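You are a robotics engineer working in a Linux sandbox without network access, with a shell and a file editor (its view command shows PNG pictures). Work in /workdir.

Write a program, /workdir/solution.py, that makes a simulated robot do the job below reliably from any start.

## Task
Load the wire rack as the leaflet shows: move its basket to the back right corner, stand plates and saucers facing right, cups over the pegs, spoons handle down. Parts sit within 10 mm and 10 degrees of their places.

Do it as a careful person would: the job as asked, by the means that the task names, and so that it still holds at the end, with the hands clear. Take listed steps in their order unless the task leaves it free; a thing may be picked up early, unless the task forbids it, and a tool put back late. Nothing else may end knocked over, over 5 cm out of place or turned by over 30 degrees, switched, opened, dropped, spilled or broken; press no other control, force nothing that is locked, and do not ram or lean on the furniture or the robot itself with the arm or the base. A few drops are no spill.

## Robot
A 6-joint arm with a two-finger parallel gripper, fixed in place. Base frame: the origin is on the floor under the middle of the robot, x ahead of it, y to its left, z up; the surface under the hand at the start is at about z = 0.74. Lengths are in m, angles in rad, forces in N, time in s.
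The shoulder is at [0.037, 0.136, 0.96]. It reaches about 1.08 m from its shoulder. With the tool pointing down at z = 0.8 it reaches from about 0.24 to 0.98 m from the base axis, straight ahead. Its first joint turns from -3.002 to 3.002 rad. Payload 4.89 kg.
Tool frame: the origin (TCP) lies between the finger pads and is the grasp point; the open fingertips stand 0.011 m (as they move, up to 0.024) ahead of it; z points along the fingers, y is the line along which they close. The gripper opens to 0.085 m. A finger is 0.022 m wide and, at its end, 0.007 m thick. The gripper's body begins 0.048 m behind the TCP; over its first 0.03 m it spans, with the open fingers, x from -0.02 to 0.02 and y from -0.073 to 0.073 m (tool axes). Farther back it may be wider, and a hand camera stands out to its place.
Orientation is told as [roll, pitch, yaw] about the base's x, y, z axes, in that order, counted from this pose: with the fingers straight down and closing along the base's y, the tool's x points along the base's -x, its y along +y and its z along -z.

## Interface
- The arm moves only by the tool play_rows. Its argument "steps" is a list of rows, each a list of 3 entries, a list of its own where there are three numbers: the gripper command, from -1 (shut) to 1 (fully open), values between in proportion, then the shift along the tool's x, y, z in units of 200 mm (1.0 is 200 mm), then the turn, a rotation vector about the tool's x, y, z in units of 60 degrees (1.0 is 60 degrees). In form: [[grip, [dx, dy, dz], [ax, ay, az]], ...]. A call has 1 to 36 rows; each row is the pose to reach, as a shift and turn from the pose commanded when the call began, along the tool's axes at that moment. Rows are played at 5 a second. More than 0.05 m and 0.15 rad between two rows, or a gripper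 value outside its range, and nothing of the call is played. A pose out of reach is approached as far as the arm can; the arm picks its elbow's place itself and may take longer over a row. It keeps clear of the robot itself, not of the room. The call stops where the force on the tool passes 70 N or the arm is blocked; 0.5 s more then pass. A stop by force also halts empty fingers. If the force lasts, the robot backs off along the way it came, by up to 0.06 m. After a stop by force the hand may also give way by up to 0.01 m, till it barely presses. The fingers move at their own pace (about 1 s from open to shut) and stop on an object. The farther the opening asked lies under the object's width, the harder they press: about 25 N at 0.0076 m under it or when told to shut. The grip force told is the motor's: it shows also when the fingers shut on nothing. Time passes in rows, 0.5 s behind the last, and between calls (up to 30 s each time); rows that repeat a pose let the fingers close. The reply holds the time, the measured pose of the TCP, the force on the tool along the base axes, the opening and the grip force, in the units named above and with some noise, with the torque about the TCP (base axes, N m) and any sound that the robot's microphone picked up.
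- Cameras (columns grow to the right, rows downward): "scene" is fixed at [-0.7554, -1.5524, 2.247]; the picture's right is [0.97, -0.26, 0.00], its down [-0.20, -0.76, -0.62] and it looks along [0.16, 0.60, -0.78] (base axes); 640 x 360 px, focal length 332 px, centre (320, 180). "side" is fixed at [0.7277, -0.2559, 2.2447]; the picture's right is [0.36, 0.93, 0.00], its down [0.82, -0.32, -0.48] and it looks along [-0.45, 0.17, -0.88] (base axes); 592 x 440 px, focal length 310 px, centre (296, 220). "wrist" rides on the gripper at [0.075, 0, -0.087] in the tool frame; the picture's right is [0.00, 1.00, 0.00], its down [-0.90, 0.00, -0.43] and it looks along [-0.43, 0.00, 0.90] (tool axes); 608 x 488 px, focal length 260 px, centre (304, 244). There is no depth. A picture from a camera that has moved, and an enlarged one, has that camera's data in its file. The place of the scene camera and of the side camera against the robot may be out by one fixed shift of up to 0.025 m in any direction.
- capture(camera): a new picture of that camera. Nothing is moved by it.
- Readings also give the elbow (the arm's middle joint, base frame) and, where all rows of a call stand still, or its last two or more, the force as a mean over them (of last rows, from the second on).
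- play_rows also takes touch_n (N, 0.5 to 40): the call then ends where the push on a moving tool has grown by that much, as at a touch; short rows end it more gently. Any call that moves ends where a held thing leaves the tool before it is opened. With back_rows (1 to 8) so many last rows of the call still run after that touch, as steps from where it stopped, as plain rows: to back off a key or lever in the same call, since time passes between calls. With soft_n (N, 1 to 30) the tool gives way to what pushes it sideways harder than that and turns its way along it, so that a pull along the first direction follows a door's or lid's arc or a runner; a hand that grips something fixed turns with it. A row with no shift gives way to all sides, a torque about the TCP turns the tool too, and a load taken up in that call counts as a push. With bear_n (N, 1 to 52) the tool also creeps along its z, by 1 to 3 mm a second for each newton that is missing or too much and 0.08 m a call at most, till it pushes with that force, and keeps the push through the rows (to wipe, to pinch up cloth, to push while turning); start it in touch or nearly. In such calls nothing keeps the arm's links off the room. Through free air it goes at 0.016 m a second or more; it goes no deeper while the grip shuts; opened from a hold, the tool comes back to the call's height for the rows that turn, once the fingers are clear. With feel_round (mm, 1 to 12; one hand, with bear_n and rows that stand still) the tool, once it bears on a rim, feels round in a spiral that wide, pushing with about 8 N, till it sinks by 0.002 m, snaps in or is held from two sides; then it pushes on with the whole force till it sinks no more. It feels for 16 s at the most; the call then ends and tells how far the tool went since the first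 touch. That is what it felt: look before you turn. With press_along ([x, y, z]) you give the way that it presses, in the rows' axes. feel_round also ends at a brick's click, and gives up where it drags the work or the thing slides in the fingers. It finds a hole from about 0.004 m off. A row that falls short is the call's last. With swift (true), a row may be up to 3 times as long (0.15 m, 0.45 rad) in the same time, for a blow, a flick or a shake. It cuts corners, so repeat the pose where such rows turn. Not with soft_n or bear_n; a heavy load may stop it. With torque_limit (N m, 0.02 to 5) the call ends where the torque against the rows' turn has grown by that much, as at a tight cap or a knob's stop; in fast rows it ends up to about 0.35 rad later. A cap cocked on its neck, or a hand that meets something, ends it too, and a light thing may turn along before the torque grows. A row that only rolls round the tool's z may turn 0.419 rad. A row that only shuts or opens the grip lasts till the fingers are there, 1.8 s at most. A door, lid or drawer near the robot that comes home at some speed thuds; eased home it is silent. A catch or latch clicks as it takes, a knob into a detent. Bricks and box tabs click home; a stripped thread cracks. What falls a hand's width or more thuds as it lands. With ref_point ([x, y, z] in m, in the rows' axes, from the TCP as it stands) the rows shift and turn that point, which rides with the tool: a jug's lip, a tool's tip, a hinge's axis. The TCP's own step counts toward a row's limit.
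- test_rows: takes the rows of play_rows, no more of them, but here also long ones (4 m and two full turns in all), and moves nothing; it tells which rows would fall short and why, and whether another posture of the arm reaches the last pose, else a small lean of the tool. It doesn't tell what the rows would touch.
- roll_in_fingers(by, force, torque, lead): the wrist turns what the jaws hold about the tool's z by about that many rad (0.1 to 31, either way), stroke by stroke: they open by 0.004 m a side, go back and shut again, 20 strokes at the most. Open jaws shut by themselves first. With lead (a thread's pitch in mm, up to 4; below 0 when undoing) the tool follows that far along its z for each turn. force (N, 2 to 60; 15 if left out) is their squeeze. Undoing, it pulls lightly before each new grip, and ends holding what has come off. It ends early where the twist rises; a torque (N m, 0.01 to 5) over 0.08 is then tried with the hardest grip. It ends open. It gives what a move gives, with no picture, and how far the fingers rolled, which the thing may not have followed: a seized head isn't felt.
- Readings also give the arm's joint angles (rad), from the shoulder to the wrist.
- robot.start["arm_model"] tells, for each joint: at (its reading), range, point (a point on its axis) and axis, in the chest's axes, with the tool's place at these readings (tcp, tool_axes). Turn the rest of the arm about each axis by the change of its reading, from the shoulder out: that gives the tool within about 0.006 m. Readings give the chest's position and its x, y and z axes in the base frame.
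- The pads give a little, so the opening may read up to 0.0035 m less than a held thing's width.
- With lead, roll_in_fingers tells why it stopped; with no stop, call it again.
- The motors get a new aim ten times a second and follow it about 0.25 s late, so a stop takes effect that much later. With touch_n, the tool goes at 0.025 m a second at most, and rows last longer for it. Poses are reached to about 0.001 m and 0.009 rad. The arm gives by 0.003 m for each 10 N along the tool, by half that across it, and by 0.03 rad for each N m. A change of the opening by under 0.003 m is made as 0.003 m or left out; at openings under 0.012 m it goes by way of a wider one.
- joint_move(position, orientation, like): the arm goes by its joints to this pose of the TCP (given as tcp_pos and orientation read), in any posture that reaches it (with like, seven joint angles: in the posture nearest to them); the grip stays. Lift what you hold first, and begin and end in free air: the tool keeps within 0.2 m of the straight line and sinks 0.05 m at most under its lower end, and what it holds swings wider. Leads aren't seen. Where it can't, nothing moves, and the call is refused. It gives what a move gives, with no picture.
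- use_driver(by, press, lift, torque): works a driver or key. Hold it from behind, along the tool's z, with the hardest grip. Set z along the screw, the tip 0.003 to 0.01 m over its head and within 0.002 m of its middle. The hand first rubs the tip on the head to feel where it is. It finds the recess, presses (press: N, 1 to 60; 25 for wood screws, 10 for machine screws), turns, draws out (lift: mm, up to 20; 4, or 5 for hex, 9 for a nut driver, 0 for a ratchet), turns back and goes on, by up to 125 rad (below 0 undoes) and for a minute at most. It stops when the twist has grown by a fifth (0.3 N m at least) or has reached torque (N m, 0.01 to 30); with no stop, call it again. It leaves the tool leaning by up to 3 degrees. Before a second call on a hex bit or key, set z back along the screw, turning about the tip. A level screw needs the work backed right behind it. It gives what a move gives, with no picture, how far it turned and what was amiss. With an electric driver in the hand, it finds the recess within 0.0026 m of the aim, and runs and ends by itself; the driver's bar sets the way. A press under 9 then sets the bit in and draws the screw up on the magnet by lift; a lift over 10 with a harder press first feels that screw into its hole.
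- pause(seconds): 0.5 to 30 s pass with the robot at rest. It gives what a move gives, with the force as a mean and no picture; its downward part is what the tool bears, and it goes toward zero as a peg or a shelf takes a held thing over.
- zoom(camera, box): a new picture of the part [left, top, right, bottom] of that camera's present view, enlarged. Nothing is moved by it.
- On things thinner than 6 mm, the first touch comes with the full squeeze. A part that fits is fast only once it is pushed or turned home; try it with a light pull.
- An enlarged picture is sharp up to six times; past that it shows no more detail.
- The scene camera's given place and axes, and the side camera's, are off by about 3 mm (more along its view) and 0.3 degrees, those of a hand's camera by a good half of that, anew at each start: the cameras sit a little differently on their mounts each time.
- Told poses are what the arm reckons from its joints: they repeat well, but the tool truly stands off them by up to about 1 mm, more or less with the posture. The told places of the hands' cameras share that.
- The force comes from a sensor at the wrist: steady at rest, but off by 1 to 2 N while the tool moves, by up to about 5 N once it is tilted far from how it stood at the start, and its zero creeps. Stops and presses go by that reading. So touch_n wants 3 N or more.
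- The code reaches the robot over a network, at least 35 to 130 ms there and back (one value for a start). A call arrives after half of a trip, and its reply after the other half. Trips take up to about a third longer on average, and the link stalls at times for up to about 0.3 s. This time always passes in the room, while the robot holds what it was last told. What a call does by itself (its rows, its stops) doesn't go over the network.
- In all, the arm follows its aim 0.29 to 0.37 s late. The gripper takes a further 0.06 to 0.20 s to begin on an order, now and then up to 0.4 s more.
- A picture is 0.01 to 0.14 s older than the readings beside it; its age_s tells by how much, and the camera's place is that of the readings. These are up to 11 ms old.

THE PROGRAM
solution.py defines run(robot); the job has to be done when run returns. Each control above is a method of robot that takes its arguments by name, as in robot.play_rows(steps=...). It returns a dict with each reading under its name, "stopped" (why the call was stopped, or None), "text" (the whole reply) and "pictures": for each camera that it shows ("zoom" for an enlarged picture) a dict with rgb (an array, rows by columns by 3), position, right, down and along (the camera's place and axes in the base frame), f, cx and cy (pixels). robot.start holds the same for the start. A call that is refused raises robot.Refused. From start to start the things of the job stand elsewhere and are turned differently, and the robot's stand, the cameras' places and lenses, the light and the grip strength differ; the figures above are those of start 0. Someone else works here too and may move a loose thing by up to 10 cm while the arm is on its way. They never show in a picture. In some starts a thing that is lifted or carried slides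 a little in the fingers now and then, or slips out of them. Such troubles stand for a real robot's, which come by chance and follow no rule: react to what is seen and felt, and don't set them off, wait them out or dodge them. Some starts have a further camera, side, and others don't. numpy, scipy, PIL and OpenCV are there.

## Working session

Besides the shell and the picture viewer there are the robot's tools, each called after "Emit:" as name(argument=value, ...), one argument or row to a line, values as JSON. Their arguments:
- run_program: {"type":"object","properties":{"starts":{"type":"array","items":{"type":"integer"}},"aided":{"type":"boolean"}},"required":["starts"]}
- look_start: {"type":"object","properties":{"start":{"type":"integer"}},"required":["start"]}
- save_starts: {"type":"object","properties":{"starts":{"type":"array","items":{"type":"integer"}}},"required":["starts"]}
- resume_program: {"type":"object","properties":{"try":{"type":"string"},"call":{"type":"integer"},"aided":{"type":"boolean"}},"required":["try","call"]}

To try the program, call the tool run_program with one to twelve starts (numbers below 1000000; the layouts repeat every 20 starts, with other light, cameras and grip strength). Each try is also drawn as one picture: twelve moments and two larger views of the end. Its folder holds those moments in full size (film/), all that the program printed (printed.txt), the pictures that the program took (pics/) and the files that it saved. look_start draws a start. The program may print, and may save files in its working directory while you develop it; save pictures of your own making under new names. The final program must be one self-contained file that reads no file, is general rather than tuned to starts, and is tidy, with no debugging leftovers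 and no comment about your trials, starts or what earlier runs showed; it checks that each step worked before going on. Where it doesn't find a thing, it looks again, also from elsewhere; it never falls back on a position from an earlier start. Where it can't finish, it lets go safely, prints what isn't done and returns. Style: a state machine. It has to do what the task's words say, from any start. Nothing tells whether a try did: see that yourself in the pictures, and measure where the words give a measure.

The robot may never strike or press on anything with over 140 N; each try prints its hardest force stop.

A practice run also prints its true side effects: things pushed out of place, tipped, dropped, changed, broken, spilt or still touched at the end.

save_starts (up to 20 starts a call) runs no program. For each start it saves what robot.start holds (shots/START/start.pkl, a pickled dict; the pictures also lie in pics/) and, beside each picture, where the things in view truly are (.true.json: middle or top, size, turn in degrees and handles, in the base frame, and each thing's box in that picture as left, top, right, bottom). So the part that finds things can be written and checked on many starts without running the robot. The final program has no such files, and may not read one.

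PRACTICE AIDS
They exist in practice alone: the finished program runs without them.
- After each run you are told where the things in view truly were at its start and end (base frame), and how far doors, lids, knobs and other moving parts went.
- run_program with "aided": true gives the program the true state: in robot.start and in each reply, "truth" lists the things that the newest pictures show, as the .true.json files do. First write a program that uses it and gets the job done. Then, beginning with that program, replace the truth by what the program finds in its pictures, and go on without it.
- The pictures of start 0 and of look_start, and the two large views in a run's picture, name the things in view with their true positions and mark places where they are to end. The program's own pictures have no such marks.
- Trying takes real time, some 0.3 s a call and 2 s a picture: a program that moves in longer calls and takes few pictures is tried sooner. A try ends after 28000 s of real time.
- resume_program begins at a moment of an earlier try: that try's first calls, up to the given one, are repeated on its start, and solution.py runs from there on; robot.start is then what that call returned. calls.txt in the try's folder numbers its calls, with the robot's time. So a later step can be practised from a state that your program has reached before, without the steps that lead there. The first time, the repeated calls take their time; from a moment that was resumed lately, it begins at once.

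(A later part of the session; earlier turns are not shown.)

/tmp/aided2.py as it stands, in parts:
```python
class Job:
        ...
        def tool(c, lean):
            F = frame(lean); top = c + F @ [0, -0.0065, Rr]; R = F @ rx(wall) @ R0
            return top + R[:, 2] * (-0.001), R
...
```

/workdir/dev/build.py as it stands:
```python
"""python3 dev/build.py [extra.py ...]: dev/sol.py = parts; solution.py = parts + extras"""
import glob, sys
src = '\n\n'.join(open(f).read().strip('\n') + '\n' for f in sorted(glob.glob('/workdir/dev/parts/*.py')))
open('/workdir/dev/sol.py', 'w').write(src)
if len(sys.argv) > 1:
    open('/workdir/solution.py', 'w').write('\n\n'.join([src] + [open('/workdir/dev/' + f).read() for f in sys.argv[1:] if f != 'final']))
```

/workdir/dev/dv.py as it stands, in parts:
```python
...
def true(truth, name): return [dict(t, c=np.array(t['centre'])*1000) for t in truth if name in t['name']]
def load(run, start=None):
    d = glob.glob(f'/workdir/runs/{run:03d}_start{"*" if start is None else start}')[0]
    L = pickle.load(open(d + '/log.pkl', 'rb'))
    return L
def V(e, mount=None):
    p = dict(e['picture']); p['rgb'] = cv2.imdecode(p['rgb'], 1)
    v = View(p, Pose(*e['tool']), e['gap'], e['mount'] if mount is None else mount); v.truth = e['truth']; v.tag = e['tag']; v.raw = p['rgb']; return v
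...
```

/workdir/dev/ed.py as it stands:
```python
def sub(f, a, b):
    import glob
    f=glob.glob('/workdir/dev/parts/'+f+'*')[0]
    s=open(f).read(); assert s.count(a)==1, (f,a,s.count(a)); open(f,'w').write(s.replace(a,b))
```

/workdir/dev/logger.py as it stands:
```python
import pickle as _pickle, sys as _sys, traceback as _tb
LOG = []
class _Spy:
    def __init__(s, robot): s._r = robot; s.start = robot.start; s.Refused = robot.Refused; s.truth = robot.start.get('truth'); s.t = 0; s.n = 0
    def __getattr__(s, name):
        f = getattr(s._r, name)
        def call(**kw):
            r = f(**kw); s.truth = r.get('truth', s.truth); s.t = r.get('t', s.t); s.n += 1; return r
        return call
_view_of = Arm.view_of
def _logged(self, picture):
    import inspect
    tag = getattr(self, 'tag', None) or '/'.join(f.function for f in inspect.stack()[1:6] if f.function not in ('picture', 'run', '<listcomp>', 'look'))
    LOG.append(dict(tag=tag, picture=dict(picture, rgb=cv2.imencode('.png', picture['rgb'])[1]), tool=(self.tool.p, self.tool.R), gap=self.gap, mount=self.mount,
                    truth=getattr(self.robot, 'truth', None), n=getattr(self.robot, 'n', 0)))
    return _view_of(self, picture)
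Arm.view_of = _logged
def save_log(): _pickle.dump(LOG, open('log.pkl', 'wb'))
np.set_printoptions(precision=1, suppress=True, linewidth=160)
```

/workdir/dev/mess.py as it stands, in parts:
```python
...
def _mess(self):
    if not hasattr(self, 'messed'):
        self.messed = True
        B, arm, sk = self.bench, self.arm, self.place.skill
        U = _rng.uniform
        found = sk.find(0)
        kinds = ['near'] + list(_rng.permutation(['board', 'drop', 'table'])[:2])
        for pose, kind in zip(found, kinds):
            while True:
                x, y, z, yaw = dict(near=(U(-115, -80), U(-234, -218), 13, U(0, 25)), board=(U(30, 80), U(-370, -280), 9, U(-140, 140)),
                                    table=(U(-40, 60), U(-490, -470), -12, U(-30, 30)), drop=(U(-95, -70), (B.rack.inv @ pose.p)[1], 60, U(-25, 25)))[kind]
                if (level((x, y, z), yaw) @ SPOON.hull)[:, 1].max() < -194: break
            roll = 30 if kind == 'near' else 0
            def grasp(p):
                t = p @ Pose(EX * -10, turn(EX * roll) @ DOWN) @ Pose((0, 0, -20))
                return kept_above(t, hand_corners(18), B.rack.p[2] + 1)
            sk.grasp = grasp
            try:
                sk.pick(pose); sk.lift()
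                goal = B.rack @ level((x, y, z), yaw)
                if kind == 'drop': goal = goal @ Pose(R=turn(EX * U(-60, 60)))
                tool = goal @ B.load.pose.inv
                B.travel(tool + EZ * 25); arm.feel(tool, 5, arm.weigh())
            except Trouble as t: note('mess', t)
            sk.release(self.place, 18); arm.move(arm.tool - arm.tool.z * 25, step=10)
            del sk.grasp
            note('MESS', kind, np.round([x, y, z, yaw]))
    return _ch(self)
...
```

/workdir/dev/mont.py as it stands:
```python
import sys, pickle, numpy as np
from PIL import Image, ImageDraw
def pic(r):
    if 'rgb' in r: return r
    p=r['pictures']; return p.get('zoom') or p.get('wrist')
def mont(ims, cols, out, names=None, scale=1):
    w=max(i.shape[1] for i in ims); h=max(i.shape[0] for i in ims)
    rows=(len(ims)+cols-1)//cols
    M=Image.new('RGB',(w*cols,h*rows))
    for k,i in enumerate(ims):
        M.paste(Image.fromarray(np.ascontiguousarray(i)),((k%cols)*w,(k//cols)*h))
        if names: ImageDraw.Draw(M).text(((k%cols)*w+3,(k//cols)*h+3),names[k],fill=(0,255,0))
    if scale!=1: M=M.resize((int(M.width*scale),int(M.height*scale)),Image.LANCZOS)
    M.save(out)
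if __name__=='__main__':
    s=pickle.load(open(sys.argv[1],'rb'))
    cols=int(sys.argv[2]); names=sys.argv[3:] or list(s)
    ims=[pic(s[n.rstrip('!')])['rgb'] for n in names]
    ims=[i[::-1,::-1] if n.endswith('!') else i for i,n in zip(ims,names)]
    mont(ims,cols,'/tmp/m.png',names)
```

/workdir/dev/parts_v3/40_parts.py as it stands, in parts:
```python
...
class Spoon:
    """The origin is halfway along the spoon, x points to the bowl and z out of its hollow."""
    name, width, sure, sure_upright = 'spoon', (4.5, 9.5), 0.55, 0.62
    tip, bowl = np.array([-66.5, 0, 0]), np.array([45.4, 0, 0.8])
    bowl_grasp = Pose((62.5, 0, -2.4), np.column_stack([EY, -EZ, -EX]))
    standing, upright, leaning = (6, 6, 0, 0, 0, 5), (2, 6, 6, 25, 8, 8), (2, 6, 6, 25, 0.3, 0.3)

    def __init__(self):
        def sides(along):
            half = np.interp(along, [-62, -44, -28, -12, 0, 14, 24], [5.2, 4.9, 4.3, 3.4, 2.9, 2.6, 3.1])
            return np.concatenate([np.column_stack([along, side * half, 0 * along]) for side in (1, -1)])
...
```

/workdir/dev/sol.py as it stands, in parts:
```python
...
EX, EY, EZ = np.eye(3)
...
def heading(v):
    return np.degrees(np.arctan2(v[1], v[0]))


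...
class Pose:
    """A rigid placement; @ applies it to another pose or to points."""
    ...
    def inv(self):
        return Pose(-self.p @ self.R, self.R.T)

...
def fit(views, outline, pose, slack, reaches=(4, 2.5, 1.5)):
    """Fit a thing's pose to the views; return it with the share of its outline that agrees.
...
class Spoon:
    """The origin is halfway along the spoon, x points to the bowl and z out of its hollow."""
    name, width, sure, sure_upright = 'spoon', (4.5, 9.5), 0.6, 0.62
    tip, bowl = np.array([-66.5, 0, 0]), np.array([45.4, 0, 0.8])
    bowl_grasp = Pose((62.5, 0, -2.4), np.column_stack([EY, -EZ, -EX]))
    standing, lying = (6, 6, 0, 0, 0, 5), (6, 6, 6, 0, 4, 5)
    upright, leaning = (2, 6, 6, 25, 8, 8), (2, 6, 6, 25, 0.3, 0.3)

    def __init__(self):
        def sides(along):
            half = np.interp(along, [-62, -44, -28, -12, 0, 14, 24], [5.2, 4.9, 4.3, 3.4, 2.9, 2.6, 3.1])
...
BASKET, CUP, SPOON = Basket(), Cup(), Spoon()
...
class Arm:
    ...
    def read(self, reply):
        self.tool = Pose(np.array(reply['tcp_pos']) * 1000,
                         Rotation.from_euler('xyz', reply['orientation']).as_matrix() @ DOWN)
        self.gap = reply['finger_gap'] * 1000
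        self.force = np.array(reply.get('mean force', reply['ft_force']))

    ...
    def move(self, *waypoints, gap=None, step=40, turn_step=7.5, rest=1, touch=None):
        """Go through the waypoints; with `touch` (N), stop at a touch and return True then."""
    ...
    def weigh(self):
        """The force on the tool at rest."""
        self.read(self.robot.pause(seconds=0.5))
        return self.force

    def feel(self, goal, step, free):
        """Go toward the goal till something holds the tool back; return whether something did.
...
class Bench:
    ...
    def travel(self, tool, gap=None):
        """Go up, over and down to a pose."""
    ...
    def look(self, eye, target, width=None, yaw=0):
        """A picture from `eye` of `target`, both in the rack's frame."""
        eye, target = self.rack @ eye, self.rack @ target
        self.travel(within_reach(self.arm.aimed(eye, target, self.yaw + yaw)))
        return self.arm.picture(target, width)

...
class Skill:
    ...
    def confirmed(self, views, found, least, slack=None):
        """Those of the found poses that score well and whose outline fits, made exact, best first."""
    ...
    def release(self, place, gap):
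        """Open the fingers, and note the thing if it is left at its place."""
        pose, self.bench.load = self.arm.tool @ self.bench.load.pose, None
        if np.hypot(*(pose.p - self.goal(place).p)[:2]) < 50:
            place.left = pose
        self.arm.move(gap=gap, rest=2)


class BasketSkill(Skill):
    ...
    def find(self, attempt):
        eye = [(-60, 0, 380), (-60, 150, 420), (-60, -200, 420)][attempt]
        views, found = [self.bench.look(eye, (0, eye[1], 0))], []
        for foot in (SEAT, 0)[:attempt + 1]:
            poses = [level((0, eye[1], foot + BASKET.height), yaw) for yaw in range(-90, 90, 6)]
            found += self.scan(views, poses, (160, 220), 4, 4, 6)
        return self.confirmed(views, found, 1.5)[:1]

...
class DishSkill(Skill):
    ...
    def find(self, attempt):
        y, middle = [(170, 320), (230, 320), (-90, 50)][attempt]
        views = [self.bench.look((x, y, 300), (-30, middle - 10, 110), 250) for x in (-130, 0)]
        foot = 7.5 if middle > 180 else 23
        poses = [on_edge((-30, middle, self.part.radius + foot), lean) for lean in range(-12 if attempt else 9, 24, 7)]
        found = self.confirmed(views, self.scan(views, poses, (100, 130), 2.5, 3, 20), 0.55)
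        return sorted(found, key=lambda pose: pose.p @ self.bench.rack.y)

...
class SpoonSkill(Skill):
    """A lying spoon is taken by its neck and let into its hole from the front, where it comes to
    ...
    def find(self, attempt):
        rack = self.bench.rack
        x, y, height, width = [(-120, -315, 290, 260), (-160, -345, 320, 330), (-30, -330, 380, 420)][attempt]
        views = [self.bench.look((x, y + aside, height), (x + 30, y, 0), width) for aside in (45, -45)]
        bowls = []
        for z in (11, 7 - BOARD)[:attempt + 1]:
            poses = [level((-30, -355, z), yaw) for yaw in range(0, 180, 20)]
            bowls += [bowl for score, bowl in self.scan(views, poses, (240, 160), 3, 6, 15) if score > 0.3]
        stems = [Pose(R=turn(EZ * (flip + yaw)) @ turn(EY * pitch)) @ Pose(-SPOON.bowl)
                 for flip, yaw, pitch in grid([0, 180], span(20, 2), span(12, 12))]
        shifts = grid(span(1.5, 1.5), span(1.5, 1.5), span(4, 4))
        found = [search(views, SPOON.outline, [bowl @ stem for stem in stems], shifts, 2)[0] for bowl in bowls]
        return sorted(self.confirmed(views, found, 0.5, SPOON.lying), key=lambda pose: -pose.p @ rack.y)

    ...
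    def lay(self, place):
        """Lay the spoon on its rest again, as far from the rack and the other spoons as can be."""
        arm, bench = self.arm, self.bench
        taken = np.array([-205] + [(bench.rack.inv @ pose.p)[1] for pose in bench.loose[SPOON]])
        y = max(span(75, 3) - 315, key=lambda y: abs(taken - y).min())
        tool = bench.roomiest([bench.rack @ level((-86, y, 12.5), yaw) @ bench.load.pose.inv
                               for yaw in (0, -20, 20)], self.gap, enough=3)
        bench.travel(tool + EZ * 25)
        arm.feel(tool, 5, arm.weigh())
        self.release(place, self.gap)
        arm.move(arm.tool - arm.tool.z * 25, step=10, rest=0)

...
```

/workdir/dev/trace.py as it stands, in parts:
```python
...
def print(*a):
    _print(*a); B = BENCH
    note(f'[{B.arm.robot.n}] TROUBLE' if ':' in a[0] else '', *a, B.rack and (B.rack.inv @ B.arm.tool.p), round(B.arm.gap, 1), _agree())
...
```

View /tmp/m.png

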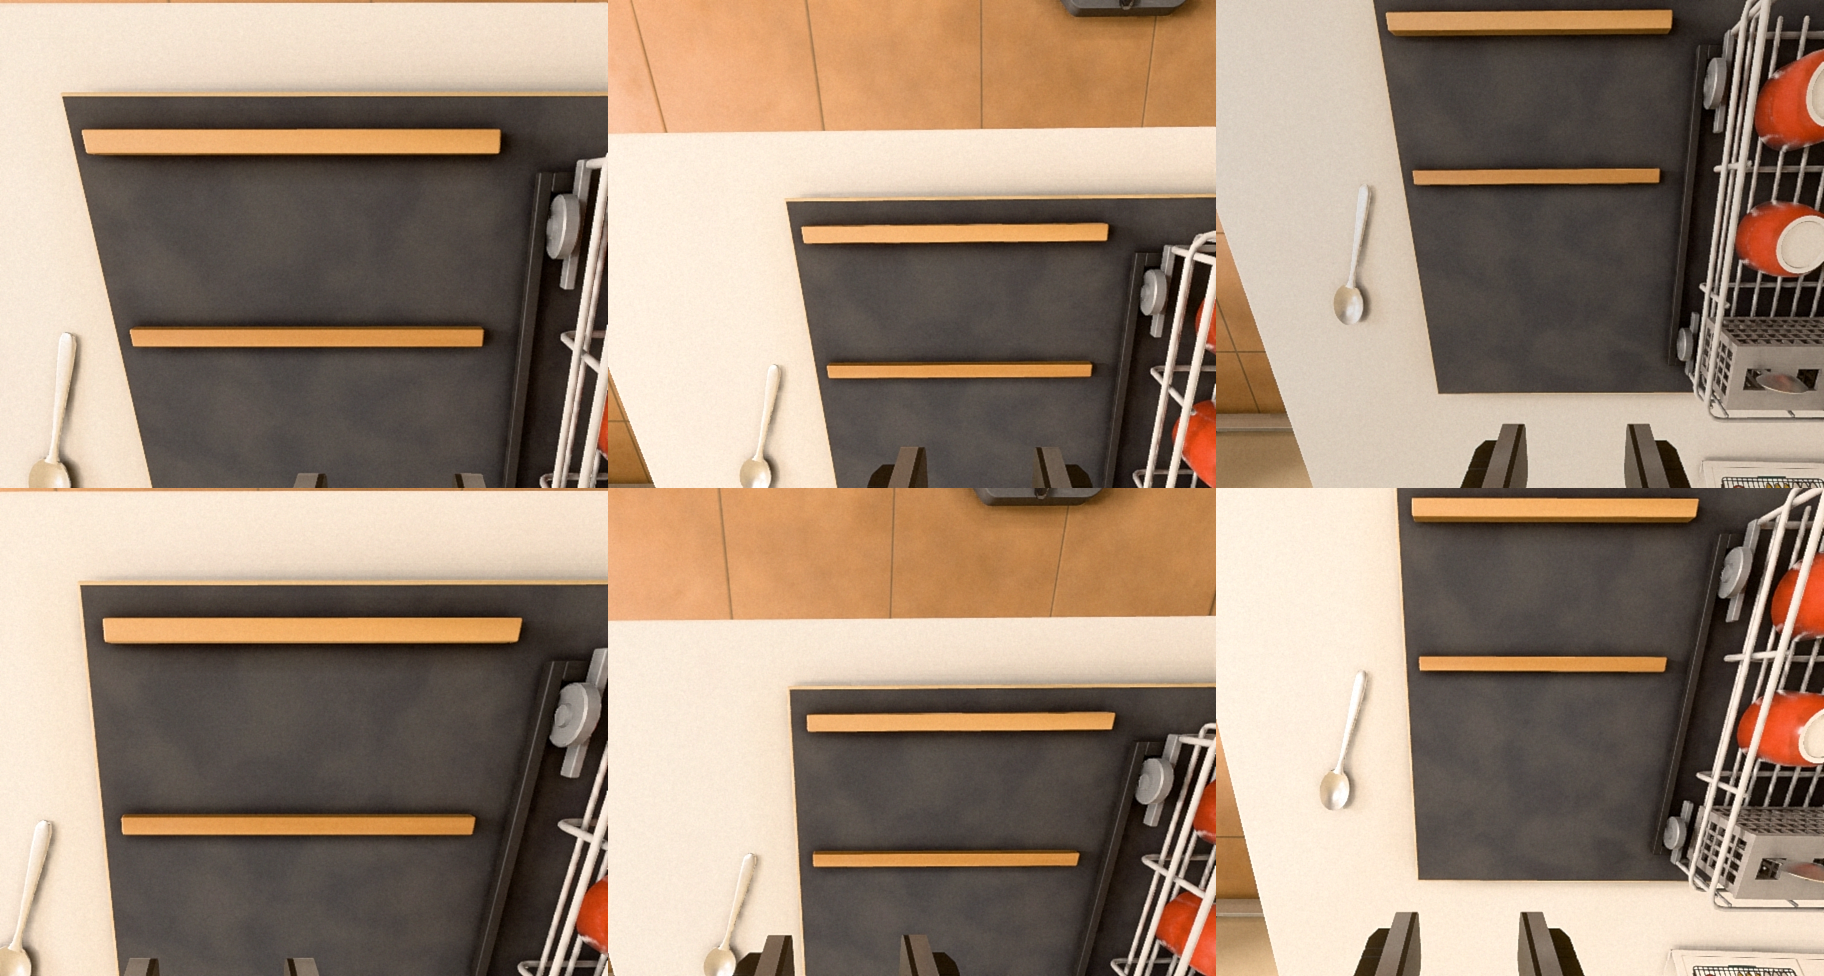

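```bash
cd /workdir; cat > /tmp/a.py <<'EOF'
exec(open('/workdir/dev/dv.py').read())
import sol
cases=[]
for run,st,ends in ((28,202,(407,425,443)),(28,200,(365,456)),(28,201,(437,)),(28,206,(429,))):
    L=load(run,st); es=[e for e in L if 'find' in e['tag']]
    for end in ends:
        six=[e for e in es if e['n']<=end][-6:]
        cases+=[(f'{run}_{st}',six[2*a:2*a+2],a) for a in range(3)]
L=load(22,16); es={e['n']:e for e in L if 'find' in e['tag']}
cases+= [('22',[es[181],es[183]],1),('22',[es[192],es[194]],1)]
class B: pass
_c=SpoonSkill.confirmed
def conf(self,views,found,least,slack):
    rack=self.bench.rack
    for s,p in sorted(found,key=lambda i:-i[0])[:3]:
        q,a=fit(views,SPOON.outline,p,slack,(6,4,2.5,1.5))
        print('      ',round(s,2),rack.inv@p.p,round(heading((rack.inv@p).x)),'->',rack.inv@q.p,round(a,2))
    return []
SpoonSkill.confirmed=conf
for name,es,att in cases:
    views=[V(e) for e in es]; rack=Pose(*es[-1]['rack']); t=time.time()
    tr=[(rack.inv@s['c']).round().astype(int).tolist() for s in true(es[-1]['truth'],'coffee') if (rack.inv@s['c'])[2]<30]
    b=B(); b.rack=rack; b.arm=None; it=iter(views); b.look=lambda *a: next(it)
    print(name,es[0]['n'],att,tr)
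    SpoonSkill(b,SPOON).find(att)
EOF
python3 /tmp/a.py
```

```text
28_202 395 0 [[27, -491, -20]]
28_202 401 1 [[27, -491, -20]]
       1.73 [-145.6 -296.5   -2.3] -88 -> [-145.6 -296.5   -2.2] 0.41
       1.72 [-145.6 -339.    -2.3] 88 -> [-145.5 -339.4   -2.1] 0.4
       1.68 [-145.6 -353.5   -2.3] -88 -> [-145.7 -352.9   -1.2] 0.39
28_202 405 2 [[27, -491, -20]]
       2.81 [  26.3 -490.5  -15.8] -20 -> [  26.3 -491.5  -17.4] 0.57
       2.01 [  21.8 -478.5    6.2] -20 -> [  22.4 -480.4    3.4] 0.3
       1.11 [ -21.4 -193.9    0.8] -160 -> [ -22.2 -194.5    1.2] 0.25
28_202 413 0 [[27, -491, -20]]
28_202 419 1 [[27, -491, -20]]
       1.88 [-145.6 -365.5   -2.3] -88 -> [-145.5 -365.3   -1.3] 0.38
       1.68 [-144.  -349.3  -25.2] -90 -> [-144.2 -349.5  -25.5] 0.34
       1.66 [-145.6 -345.    -2.3] 88 -> [-145.4 -346.4   -2.6] 0.36
28_202 423 2 [[27, -491, -20]]
       2.73 [  24.8 -490.5  -15.8] -20 -> [  25.6 -491.4  -16.2] 0.59
       2.01 [  20.3 -478.5    6.2] -20 -> [  22.5 -481.7    1.6] 0.27
       1.11 [ -19.9 -193.9    0.8] -160 -> [ -21.1 -193.9    0.5] 0.28
28_202 431 0 [[27, -491, -20]]
28_202 437 1 [[27, -491, -20]]
       1.76 [-145.6 -300.    -6.3] 88 -> [-145.5 -300.9   -6.4] 0.41
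       1.74 [-145.6 -287.5   -2.3] -88 -> [-145.7 -287.3   -2.7] 0.38
       1.71 [-145.6 -346.    -2.3] -88 -> [-145.7 -346.3   -1.8] 0.4
28_202 441 2 [[27, -491, -20]]
       2.74 [  26.3 -490.5  -15.8] -20 -> [  25.8 -491.5  -16.4] 0.59
       1.56 [  15.8 -475.5   10.2] -20 -> [  19.4 -477.5    8.3] 0.34
       1.09 [ 168.2 -242.1  -29.2] 108 -> [ 167.9 -241.2  -29. ] 0.14
28_200 353 0 [[-288, -330, -758], [47, -335, 2]]
28_200 359 1 [[-288, -330, -758], [47, -335, 2]]
       1.61 [-145.6 -280.    -6.3] -88 -> [-145.5 -279.7   -5.9] 0.41
       1.6 [-145.6 -253.5   -6.3] 88 -> [-145.6 -256.8   -5.9] 0.38
       1.57 [-145.6 -279.    -6.3] 88 -> [-145.6 -279.6   -5.7] 0.38
28_200 363 2 [[-288, -330, -758], [47, -335, 2]]
       3.06 [  45.7 -336.4    0.8] 26 -> [  46.  -336.2    0.8] 0.78
       2.12 [  52.3 -333.6   -2.3] 24 -> [  47.9 -335.1    3.7] 0.67
28_200 444 0 [[-288, -330, -758]]
28_200 450 1 [[-288, -330, -758]]
       1.62 [-145.6 -331.5   -6.3] 88 -> [-145.8 -333.1   -5.7] 0.39
       1.56 [-145.6 -316.5   -6.3] 88 -> [-145.8 -315.4   -4.6] 0.44
       1.51 [-145.6 -291.    -6.3] 88 -> [-145.8 -291.3   -5.1] 0.37
28_200 454 2 [[-288, -330, -758]]
28_201 425 0 [[36, -365, 2]]
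28_201 431 1 [[36, -365, 2]]
       1.81 [-145.6 -298.    -6.3] -88 -> [-145.8 -297.3   -5.1] 0.42
       1.78 [-145.6 -321.    -6.3] 88 -> [-145.7 -320.9   -4.8] 0.41
       1.76 [-145.6 -360.    -6.3] 88 -> [-145.6 -360.8   -6.8] 0.35
28_201 435 2 [[36, -365, 2]]
       4.06 [  36.5 -363.4    6.2] -32 -> [  36.  -363.1    5.8] 0.91
       2.49 [  42.4 -366.7   -2.3] -30 -> [  39.7 -365.5    2.2] 0.52
       1.18 [ 168.2 -240.6  -29.2] 108 -> [ 167.4 -239.5  -29.3] 0.14
28_206 417 0 [[54, -335, 2]]
28_206 423 1 [[54, -335, 2]]
       1.77 [-145.6 -354.3   -2.3] -88 -> [-145.4 -353.7   -2.5] 0.36
       1.75 [-145.6 -336.7   -2.3] 88 -> [-145.4 -336.2   -2.2] 0.35
       1.73 [-145.6 -321.7   -2.3] 88 -> [-145.4 -320.9   -2. ] 0.38
28_206 427 2 [[54, -335, 2]]
       4.04 [  54.1 -332.9    6.2] -76 -> [  54.5 -333.8    5.6] 0.97
       3.17 [  58.9 -335.9  -11.8] -76 -> [  56.6 -334.6   -3.3] 0.8
       1.05 [ 158.8 -275.3  -11.8] -100 -> [ 158.8 -275.5  -11.8] 0.08
22 181 1 [[-116, -290, 9], [-98, -468, -20]]
       3.27 [-114.4 -288.4    6.2] -2 -> [-114.  -289.1    6.1] 0.96
       2.43 [ -94.8 -469.8  -19.8] -30 -> [ -96.2 -468.8  -19.2] 0.71
       2.02 [-115.1 -288.5   -2.3] 0 -> [-113.8 -289.5    8.4] 0.82
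22 192 1 [[-115, -290, 9], [-98, -468, -20]]
       3.14 [-114.4 -288.4    6.2] -2 -> [-114.  -289.2    6.1] 0.93
       2.51 [ -94.8 -469.8  -19.8] -30 -> [ -95.9 -468.7  -18.6] 0.72
       2.02 [-115.1 -288.5   -2.3] 0 -> [-113.5 -289.7    9. ] 0.82
```

```bash
cd /workdir; python3 - <<'EOF'
exec(open('/workdir/dev/ed.py').read())
sub('60', '''        return sorted(self.confirmed(views, found, 0.5, SPOON.lying)''', '''        if attempt and found:  # a stray spoon shows poorly in so wide a view
            found = [max(found, key=lambda item: item[0])]
            spot = rack.inv @ found[0][1].p
            views = [self.bench.look((spot[0] - 30, spot[1] + aside, 290), spot, 170) for aside in (60, -60)]
        return sorted(self.confirmed(views, found, 0.5, SPOON.lying)''')
sub('60', '''        bench.travel(tool + EZ * 25)
        arm.feel(tool, 5, arm.weigh())
        self.release(place, self.gap)
        arm.move(arm.tool - arm.tool.z * 25''', '''        over = tool + EZ * 35
        arm.move(arm.tool + EZ * max(over.p[2] - arm.tool.p[2], 0), over, step=15, turn_step=6)
        arm.feel(tool, 5, arm.weigh())
        self.release(place, self.gap)
        arm.move(arm.tool - arm.tool.z * 25''')
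sub('40', "'spoon', (4.5, 9.5), 0.6, 0.62", "'spoon', (4.5, 9.5), 0.55, 0.62")
EOF
awk 'length>120' dev/parts/*.py; grep -n "202\|near" runs/028_start202/log.txt | head -3; sed -i "s/\['board', 'drop', 'table'\])\[:2\]/['board', 'drop', 'table'])[:3]/" dev/mess.py; python3 dev/build.py logger.py trace.py mess.py; python3 -c "import solution"
```

```text
46:MESS near [ -84. -232.   13.   17.]
```

Emit:
run_program(
  starts=[203,204,205,207],
  aided=true,
)

```text
start 203: the program ran to its end; ended at 1146 s after 680 calls; force stops 0; side effects: none; picture: runs/029_start203/film.png
truly, at the start (base frame, m): slotted basket middle [0.53, 0.292, 0.844], turned -90.0 degrees; tea plate middle [0.558, 0.496, 0.845], turned -90.0 degrees; tea plate middle [0.558, 0.634, 0.845], turned -90.0 degrees; tea plate middle [0.558, 0.531, 0.845], turned -90.0 degrees; small saucer middle [0.558, 0.459, 0.835], turned -90.0 degrees; small saucer middle [0.558, 0.597, 0.835], turned -90.0 degrees; small saucer middle [0.558, 0.562, 0.835], turned -90.0 degrees; demitasse cup middle [0.618, -0.03, 0.792], turned -90.0 degrees; coffee spoon middle [0.502, -0.002, 0.773], turned 0.0 degrees; demitasse cup middle [0.618, -0.13, 0.792], turned -90.0 degrees; coffee spoon middle [0.501, -0.055, 0.773], turned 0.0 degrees; demitasse cup middle [0.706, -0.03, 0.792], turned -90.0 degrees; coffee spoon middle [0.501, -0.108, 0.773], turned 0.0 degrees; demitasse cup middle [0.706, -0.13, 0.792], turned -90.0 degrees; coffee spoon middle [0.501, -0.161, 0.773], turned 0.0 degrees; small wire rack middle [0.585, 0.235, 0.814], turned -90.0 degrees
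truly, at the end (base frame, m): slotted basket middle [0.689, 0.15, 0.844], turned -90.0 degrees; tea plate middle [0.558, 0.496, 0.845], turned -90.0 degrees; tea plate middle [0.558, 0.634, 0.845], turned -90.0 degrees; tea plate middle [0.558, 0.531, 0.845], turned -90.0 degrees; small saucer middle [0.558, 0.459, 0.835], turned -90.0 degrees; small saucer middle [0.558, 0.597, 0.835], turned -90.0 degrees; small saucer middle [0.558, 0.562, 0.835], turned -90.0 degrees; demitasse cup middle [0.673, 0.36, 0.812], turned 0.0 degrees; coffee spoon middle [0.693, 0.218, 0.852], turned 2.0 degrees; demitasse cup middle [0.593, 0.109, 0.812], turned -165.0 degrees; coffee spoon middle [0.694, 0.179, 0.852], turned 0.0 degrees; demitasse cup middle [0.673, 0.271, 0.812], turned -105.0 degrees; coffee spoon middle [0.693, 0.085, 0.852], turned 1.0 degrees; demitasse cup middle [0.502, 0.108, 0.812], turned -44.0 degrees; coffee spoon middle [0.693, 0.122, 0.852], turned 1.0 degrees; small wire rack middle [0.585, 0.235, 0.814], turned -90.0 degrees
cup 3: it is no longer where it was seen
spoon 3: it is no longer where it was seen
spoon 3: it is no longer where it was seen
spoon 3: it is no longer where it was seen
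The rack is loaded.

start 204: the program ran to its end; ended at 928 s after 575 calls; force stops 0; side effects: none; picture: runs/029_start204/film.png
truly, at the start (base frame, m): slotted basket middle [0.53, 0.192, 0.844], turned -90.0 degrees; tea plate middle [0.558, 0.396, 0.845], turned -90.0 degrees; tea plate middle [0.558, 0.534, 0.845], turned -90.0 degrees; tea plate middle [0.558, 0.431, 0.845], turned -90.0 degrees; small saucer middle [0.558, 0.359, 0.835], turned -90.0 degrees; small saucer middle [0.558, 0.497, 0.835], turned -90.0 degrees; small saucer middle [0.558, 0.462, 0.835], turned -90.0 degrees; demitasse cup middle [0.618, -0.13, 0.792], turned -90.0 degrees; coffee spoon middle [0.502, -0.102, 0.773], turned 0.0 degrees; demitasse cup middle [0.618, -0.23, 0.792], turned -90.0 degrees; coffee spoon middle [0.501, -0.155, 0.773], turned 0.0 degrees; demitasse cup middle [0.706, -0.13, 0.792], turned -90.0 degrees; coffee spoon middle [0.501, -0.208, 0.773], turned 0.0 degrees; demitasse cup middle [0.706, -0.23, 0.792], turned -90.0 degrees; coffee spoon middle [0.501, -0.261, 0.773], turned 0.0 degrees; small wire rack middle [0.585, 0.135, 0.814], turned -90.0 degrees
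truly, at the end (base frame, m): slotted basket middle [0.689, 0.05, 0.844], turned -90.0 degrees; tea plate middle [0.558, 0.396, 0.845], turned -90.0 degrees; tea plate middle [0.558, 0.534, 0.845], turned -90.0 degrees; tea plate middle [0.558, 0.431, 0.845], turned -90.0 degrees; small saucer middle [0.558, 0.359, 0.835], turned -90.0 degrees; small saucer middle [0.558, 0.497, 0.835], turned -90.0 degrees; small saucer middle [0.558, 0.462, 0.835], turned -90.0 degrees; demitasse cup middle [0.673, 0.26, 0.812], turned -45.0 degrees; coffee spoon middle [0.693, 0.078, 0.852], turned -1.0 degrees; demitasse cup middle [0.593, 0.01, 0.812], turned 180.0 degrees; coffee spoon middle [0.693, 0.115, 0.852], turned 2.0 degrees; demitasse cup middle [0.673, 0.171, 0.812], turned -90.0 degrees; coffee spoon middle [0.693, -0.018, 0.852], turned 0.0 degrees; demitasse cup middle [0.502, 0.009, 0.812], turned -45.0 degrees; coffee spoon middle [0.693, 0.02, 0.852], turned 2.0 degrees; small wire rack middle [0.585, 0.135, 0.814], turned -90.0 degrees
cup 4: it slipped out of the fingers
The rack is loaded.

start 205: the program ran to its end; ended at 1150 s after 691 calls; force stops 0; side effects: none; picture: runs/029_start205/film.png
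truly, at the start (base frame, m): slotted basket middle [0.63, 0.092, 0.844], turned -90.0 degrees; tea plate middle [0.658, 0.296, 0.845], turned -90.0 degrees; tea plate middle [0.658, 0.434, 0.845], turned -90.0 degrees; tea plate middle [0.658, 0.331, 0.845], turned -90.0 degrees; small saucer middle [0.658, 0.259, 0.835], turned -90.0 degrees; small saucer middle [0.658, 0.397, 0.835], turned -90.0 degrees; small saucer middle [0.658, 0.362, 0.835], turned -90.0 degrees; demitasse cup middle [0.718, -0.23, 0.792], turned -90.0 degrees; coffee spoon middle [0.602, -0.202, 0.773], turned 0.0 degrees; demitasse cup middle [0.718, -0.33, 0.792], turned -90.0 degrees; coffee spoon middle [0.602, -0.255, 0.773], turned 0.0 degrees; demitasse cup middle [0.806, -0.23, 0.792], turned -90.0 degrees; coffee spoon middle [0.602, -0.308, 0.773], turned 0.0 degrees; demitasse cup middle [0.806, -0.33, 0.792], turned -90.0 degrees; coffee spoon middle [0.602, -0.361, 0.773], turned 0.0 degrees; small wire rack middle [0.685, 0.035, 0.814], turned -90.0 degrees
truly, at the end (base frame, m): slotted basket middle [0.788, -0.05, 0.844], turned -89.0 degrees; tea plate middle [0.658, 0.296, 0.845], turned -90.0 degrees; tea plate middle [0.658, 0.434, 0.845], turned -90.0 degrees; tea plate middle [0.658, 0.331, 0.845], turned -90.0 degrees; small saucer middle [0.658, 0.259, 0.835], turned -90.0 degrees; small saucer middle [0.658, 0.397, 0.835], turned -90.0 degrees; small saucer middle [0.658, 0.362, 0.835], turned -90.0 degrees; demitasse cup middle [0.773, 0.161, 0.812], turned 0.0 degrees; coffee spoon middle [0.79, 0.017, 0.852], turned 1.0 degrees; demitasse cup middle [0.692, -0.091, 0.812], turned -30.0 degrees; coffee spoon middle [0.794, -0.116, 0.852], turned 1.0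 degrees; demitasse cup middle [0.773, 0.071, 0.812], turned 90.0 degrees; coffee spoon middle [0.793, -0.079, 0.852], turned 25.0 degrees; demitasse cup middle [0.602, -0.092, 0.812], turned -45.0 degrees; coffee spoon middle [0.791, -0.022, 0.852], turned 0.0 degrees; small wire rack middle [0.685, 0.035, 0.814], turned -90.0 degrees
The rack is loaded.

start 207: the program ran to its end; ended at 857 s after 536 calls; force stops 0; side effects: none; picture: runs/029_start207/film.png
truly, at the start (base frame, m): slotted basket middle [0.58, 0.142, 0.844], turned -90.0 degrees; tea plate middle [0.608, 0.346, 0.845], turned -90.0 degrees; tea plate middle [0.608, 0.484, 0.845], turned -90.0 degrees; tea plate middle [0.608, 0.381, 0.845], turned -90.0 degrees; small saucer middle [0.608, 0.309, 0.835], turned -90.0 degrees; small saucer middle [0.608, 0.447, 0.835], turned -90.0 degrees; small saucer middle [0.608, 0.412, 0.835], turned -90.0 degrees; demitasse cup middle [0.668, -0.18, 0.792], turned -90.0 degrees; coffee spoon middle [0.552, -0.152, 0.773], turned 0.0 degrees; demitasse cup middle [0.668, -0.28, 0.792], turned -90.0 degrees; coffee spoon middle [0.552, -0.205, 0.773], turned 0.0 degrees; demitasse cup middle [0.756, -0.18, 0.792], turned -90.0 degrees; coffee spoon middle [0.552, -0.258, 0.773], turned 0.0 degrees; demitasse cup middle [0.756, -0.28, 0.792], turned -90.0 degrees; small wire rack middle [0.635, 0.085, 0.814], turned -90.0 degrees
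truly, at the end (base frame, m): slotted basket middle [0.739, 0.0, 0.844], turned -90.0 degrees; tea plate middle [0.608, 0.346, 0.845], turned -90.0 degrees; tea plate middle [0.608, 0.484, 0.845], turned -90.0 degrees; tea plate middle [0.608, 0.381, 0.845], turned -90.0 degrees; small saucer middle [0.608, 0.309, 0.835], turned -90.0 degrees; small saucer middle [0.608, 0.447, 0.835], turned -90.0 degrees; demitasse cup middle [0.723, 0.212, 0.812], turned 180.0 degrees; coffee spoon middle [0.743, 0.067, 0.852], turned 1.0 degrees; demitasse cup middle [0.643, -0.04, 0.812], turned 180.0 degrees; coffee spoon middle [0.743, -0.066, 0.852], turned 1.0 degrees; demitasse cup middle [0.724, 0.122, 0.812], turned 90.0 degrees; coffee spoon middle [0.743, 0.029, 0.852], turned -1.0 degrees; demitasse cup middle [0.553, -0.04, 0.812], turned 135.0 degrees; coffee spoon middle [0.743, -0.029, 0.852], turned 2.0 degrees; small wire rack middle [0.635, 0.085, 0.814], turned -90.0 degrees; rack kit board middle [0.638, 0.085, 0.796], turned -90.0 degrees
The rack is loaded.
```

```bash
cd /workdir; for s in 203 205; do echo "== $s"; grep -v "^      \[" runs/029_start$s/log.txt | sed -n '/cup 4 exam/,$p' | grep -v "^  rack\|basket exam\|touch\|felt\|cup . exam" | cut -c1-150; done; grep -h "MESS\|laid" runs/029_start20[47]/log.txt
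```

```text
== 203
  [184] took 8.4 yaw0 [ -86.4 -236.4   10.8] y0 | T[ -88 -237   11] y0 t1 [0.99, 1.0, 0.99, 1.0, 1.0]
MESS near [ -96. -227.   13.    8.]
  [200] took 8.1 yaw0 [ -86.6 -289.9   11. ] y0 | T[ -87 -289   11] y0 t0 [1.0]
MESS board [  53. -300.    9.   26.]
  [214] took 8.1 yaw-0 [ -86.4 -343.    11.2] y0 | T[ -87 -343   11] y0 t0 [1.0]
MESS drop [ -80. -343.   60.   17.]
  [228] took 8.1 yaw0 [ -86.6 -396.    10.7] y0 | T[ -87 -396   11] y0 t0 [1.0]
MESS table [   7. -473.  -12.    2.]
[243] spoon 1 find 2 [ -96.  -227.2   11.1] y8 | T[ -97 -228   11] y8 t0 [0.89, 0.95, 0.36]
  [251] took 8.1 yaw8 [ -96.  -227.3   11.1] y8 | T[ -97 -227   11] y8 t0 [1.0]
  laid
[268] spoon 1 find 2 [ -86.6 -269.1   10.7] y-0 | T[ -87 -269   11] y0 t0 [0.98, 0.96]
  [276] took 6.7 yaw-1 [ -87.2 -269.    10.7] y-0 | T[ -87 -268   11] y0 t0 [0.93]
[291] spoon 1 exam bad [108.6 -16.   86.9] lean[11. 13.] f-180 | T[107 -17  87] y52 t79 [0.85, 0.64, 0.55, 0.52, 0.79, 0.83]
  [299] took 6.7 yaw-91 [102.6 -15.8  88.1] lean[ 6. 14.] f177 | T[102 -17  88] y67 t84 []
[318] spoon 1 exam GOOD [105.3 -16.8  90.2] lean[5. 0.] f1 | T[104 -17  90] y2 t95 [0.92, 0.83, 0.9, 0.83, 0.78, 0.92]
[326] spoon 4 find 1 [-104.  -335.9    9. ] y27 | T[-104 -336   10] y27 t3 [0.95]
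  [334] took 6.7 yaw27 [-104.6 -336.2    9.1] y27 | T[-105 -335   10] y27 t3 [0.86]
[349] spoon 4 exam bad [ 109.1 -147.    88. ] lean[10.  9.] f179 | T[ 108 -147   88] y41 t79 [0.88, 0.83, 0.61, 0.7, 0.75, 0.87]
  [357] took 6.7 yaw-91 [ 102.4 -146.6   89.1] lean[5. 9.] f178 | T[ 101 -146   89] y59 t85 []
[376] spoon 4 exam GOOD [ 106.1 -150.3   89.8] lean[ 3. -0.] f1 | T[ 104 -150   90] y0 t94 [0.97, 0.95, 0.89, 0.96, 0.72, 0.96]
[404] spoon 2 find 1 [  52.7 -299.1    1.8] y26 | T[  51 -299    2] y26 t2 [0.3, 1.0]
  [412] took 7.5 yaw26 [  53.  -298.8    1.8] y26 | T[  51 -298    2] y26 t2 [1.0]
  laid
[429] spoon 2 find 1 [ -86.3 -390.1   10.3] y-0 | T[ -88 -390   11] y0 t0 [0.99]
  [437] took 6.7 yaw-0 [ -87.  -389.9   10.3] y-0 | T[ -88 -390   11] y0 t0 [1.0]
[452] spoon 2 exam bad [109.1 -56.3  87.4] lean[ 10. -11.] f176 | T[107 -57  88] y-45 t78 [0.81, 0.86, 0.61, 0.6, 0.66, 0.86]
  [460] took 6.7 yaw-89 [102.7 -56.2  88.5] lean[  5. -11.] f-178 | T[101 -56  89] y-63 t85 []
[479] spoon 2 exam GOOD [105.5 -56.3  90.1] lean[4. 0.] f-1 | T[105 -56  90] y0 t94 [0.88, 0.86, 0.68, 0.8, 0.66, 0.85]
[497] spoon 3 find 1 [   6.6 -469.2  -20. ] y-2 | T[   5 -473  -20] y3 t2 [0.59]
[501] TROUBLE spoon 3: it is no longer where it was seen [   6.8 -468.8   37.6] 18.0 [0.48]
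[520] spoon 3 find 1 [   6.9 -469.1  -19.7] y-2 | T[   6 -473  -20] y3 t2 [0.61]
[524] TROUBLE spoon 3: it is no longer where it was seen [   6.9 -468.8   38.1] 18.0 [0.49]
[543] spoon 3 find 1 [   6.9 -468.9  -18.9] y-2 | T[   6 -473  -20] y3 t2 [0.63]
[547] TROUBLE spoon 3: it is no longer where it was seen [   7.5 -469.2   38.8] 18.0 [0.53]
[566] spoon 3 find 1 [   6.4 -468.8  -18.6] y-2 | T[   5 -473  -20] y3 t2 [0.6]
  [574] took 7.5 yaw-3 [   6.4 -468.7  -18.6] y-3 | T[   5 -469  -20] y-2 t2 [0.58]
  laid
[592] spoon 3 find 1 [ -85.3 -390.2   10.5] y-0 | T[ -86 -390   11] y0 t0 [1.0]
  [600] took 6.7 yaw-0 [ -86.  -390.    10.5] y-0 | T[ -86 -389   11] y-1 t0 [0.95]
[615] spoon 3 exam bad [ 108.1 -113.5   87.7] lean[11. 11.] f-172 | T[ 107 -114   88] y45 t78 [0.92, 0.94, 0.86, 0.58, 0.69, 0.83]
  [623] took 6.7 yaw-91 [ 102.2 -113.6   88.8] lean[ 6. 11.] f178 | T[ 102 -114   89] y58 t83 []
[642] spoon 3 exam GOOD [ 105.9 -113.3   89.7] lean[4. 1.] f2 | T[ 104 -113   90] y1 t94 [0.9, 0.86, 0.9, 0.64, 0.69, 0.92]
[667] spoon 1 exam GOOD [106.  -16.4  90.1] lean[4. 0.] f1 | T[104 -17  90] y2 t95 [0.89, 0.75, 0.89, 0.59, 0.77, 0.9]
[673] spoon 4 exam GOOD [ 106.  -149.7   90.2] lean[3. 0.] f1 | T[ 104 -150   90] y1 t94 [0.96, 0.95, 0.95, 0.95, 0.72, 0.98]
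[679] spoon 2 exam GOOD [105.7 -55.4  90.4] lean[3. 0.] f-1 | T[105 -56  90] y0 t94 [0.92, 0.82, 0.92, 0.86, 0.64, 0.89]
 The rack is loaded. [ 69.8  36.6 327.4] 31.9 []
== 205
mess the fingers do not hold it as they should
MESS near [-104. -223.   13.   13.]
  [187] took 8.4 yaw0 [ -86.7 -289.1   12.1] y0 | T[ -84 -290    9] y0 t0 [1.0, 0.99, 1.0, 1.0, 1.0, 1.0]
MESS drop [ -78. -289.   60.    9.]
  [201] took 8.4 yaw0 [ -86.1 -342.3   12.1] y0 | T[ -83 -343    9] y0 t0 [1.0]
MESS table [  46. -473.  -12.  -30.]
  [215] took 8.4 yaw-0 [ -85.9 -395.1   11.6] y0 | T[ -83 -396    9] y0 t0 [1.0]
MESS board [  41. -297.    9.  -75.]
[230] spoon 1 find 2 [ -86.2 -233.8   11.3] y-2 | T[ -84 -234    9] y-2 t0 [1.0, 0.99]
  [238] took 6.7 yaw3 [ -85.3 -234.5   11.3] y-2 | T[ -84 -234    9] y-2 t0 [0.93]
[253] spoon 1 exam bad [107.5 -15.3  86.9] lean[11. 12.] f-178 | T[110 -15  86] y50 t79 [0.86, 0.72, 0.58, 0.52, 0.83, 0.86]
  [261] took 6.7 yaw-91 [102.4 -15.3  87.9] lean[ 7. 12.] f177 | T[103 -15  87] y65 t84 []
[280] spoon 1 exam GOOD [102.7 -17.   89.6] lean[ 4. -0.] f1 | T[106 -16  88] y1 t94 [0.93, 0.95, 0.94, 0.94, 0.82, 0.95]
[288] spoon 4 find 1 [ -88.7 -290.4   10.2] y-5 | T[ -87 -291    9] y-5 t0 [0.99]
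  [296] took 6.4 yaw-5 [ -87.8 -290.7   10.2] y-5 | T[ -87 -291    9] y-5 t0 [1.0]
[311] spoon 4 exam bad [ 109.2 -146.9   86.4] lean[10. 12.] f-178 | T[ 111 -146   86] y48 t79 [0.84, 0.74, 0.82, 0.54, 0.77, 0.85]
  [319] took 7.3 yaw-91 [ 104.1 -146.6   87.3] lean[ 5. 12.] f178 | T[ 105 -146   87] y66 t85 []
[338] spoon 4 exam GOOD [ 105.6 -150.2   89.5] lean[6. 0.] f2 | T[ 108 -150   88] y2 t97 [0.9, 0.91, 0.63, 0.91, 0.75, 0.9]
[366] spoon 2 find 1 [  40.6 -297.7    2.4] y-75 | T[  42 -297    0] y-75 t2 [0.3, 0.98]
  [374] took 7.6 yaw-75 [  41.2 -298.1    2.4] y-75 | T[  42 -297    0] y-75 t2 [1.0]
  laid
[390] spoon 2 find 1 [ -87.2 -390.4   10.3] y0 | T[ -85 -391    9] y1 t0 [0.99]
  [398] took 6.7 yaw1 [ -86.4 -390.4   10.3] y1 | T[ -85 -391    9] y1 t1 [1.0]
[413] spoon 2 exam bad [106.7 -56.   87.7] lean[ 11. -10.] f-180 | T[109 -55  86] y-43 t79 [0.77, 0.77, 0.78, 0.52, 0.69, 0.77]
  [421] took 6.7 yaw-89 [101.7 -56.1  88.7] lean[  7. -11.] f-178 | T[102 -55  87] y-59 t84 []
[440] spoon 2 exam GOOD [102.6 -56.9  90. ] lean[4. 0.] f-0 | T[106 -56  88] y1 t94 [0.87, 0.63, 0.8, 0.87, 0.65, 0.87]
[462] spoon 3 find 1 [  45.5 -474.3  -20.6] y-30 | T[  48 -475  -22] y-30 t2 [0.77]
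  [470] took 7.6 yaw-29 [  46.3 -474.8  -20.5] y-30 | T[  48 -475  -22] y-30 t2 [0.69]
  laid
[487] spoon 3 find 1 [ -87.1 -389.7   10.9] y0 | T[ -85 -390    9] y0 t0 [1.0]
  [495] took 6.4 yaw0 [ -86.3 -389.9   10.9] y0 | T[ -85 -391    9] y1 t0 [0.93]
[510] spoon 3 exam bad [ 107.8 -115.8   86.4] lean[ 11. -11.] f-176 | T[ 110 -115   86] y-46 t79 [0.79, 0.67, 0.64, 0.57, 0.66, 0.79]
  [518] took 6.7 yaw-89 [ 102.5 -116.2   87.4] lean[  7. -11.] f-177 | T[ 104 -115   87] y-64 t84 []
[537] spoon 3 exam GOOD [ 104.  -113.3   89.3] lean[4. 2.] f1 | T[ 107 -113   88] y26 t94 [0.91, 0.91, 0.89, 0.92, 0.7, 0.9]
[568] spoon 1 exam bad [ 88.4 -18.3  88.1] lean[-7.  0.] f2 | T[ 92 -17  87] y-178 t82 [0.8, 0.72, 0.88, 0.89, 0.62, 0.88]
  [576] took 6.7 yaw90 [ 95.7 -18.2  88.8] lean[-1.  0.] f0 | T[ 97 -17  88] y-172 t89 []
[595] spoon 1 exam GOOD [100.6 -17.9  89.7] lean[ 6. -0.] f1 | T[104 -17  88] y1 t96 [0.95, 0.92, 0.95, 0.69, 0.79, 0.92]
[626] spoon 4 exam bad [  96.4 -156.4   89.4] lean[ 0. -4.] f9 | T[  99 -155   88] y-87 t90 [0.91, 0.72, 0.66, 0.9, 0.7, 0.92]
  [634] took 7.3 yaw90 [  98.5 -155.8   89.4] lean[ 2. -4.] f0 | T[ 100 -155   88] y-74 t91 []
[653] spoon 4 exam GOOD [ 104.5 -150.2   89.3] lean[6. 0.] f2 | T[ 108 -150   88] y1 t96 [0.95, 0.77, 0.92, 0.7, 0.7, 0.95]
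[678] spoon 1 exam GOOD [100.7 -17.9  89.5] lean[ 6. -0.] f1 | T[104 -17  88] y1 t96 [0.89, 0.98, 0.96, 0.95, 0.79, 0.98]
[684] spoon 2 exam GOOD [102.1 -57.1  90.1] lean[4. 0.] f-0 | T[105 -56  88] y0 t94 [0.88, 0.6, 0.73, 0.91, 0.69, 0.87]
[690] spoon 3 exam GOOD [ 103.6 -113.2   89.7] lean[5. 2.] f1 | T[ 107 -113   88] y25 t94 [0.9, 0.89, 0.63, 0.56, 0.67, 0.9]
 The rack is loaded. [ 69.  -20.5 327.2] 31.9 []
MESS near [-103. -232.   13.   15.]
MESS drop [ -78. -289.   60.  -11.]
MESS board [  48. -358.    9.   80.]
MESS table [ -33. -477.  -12.  -29.]
  laid
  laid
MESS near [ -91. -224.   13.    5.]
MESS drop [ -86. -290.   60.    5.]
MESS table [ -11. -479.  -12.   11.]
MESS board [  51. -324.    9.   -1.]
  laid
```

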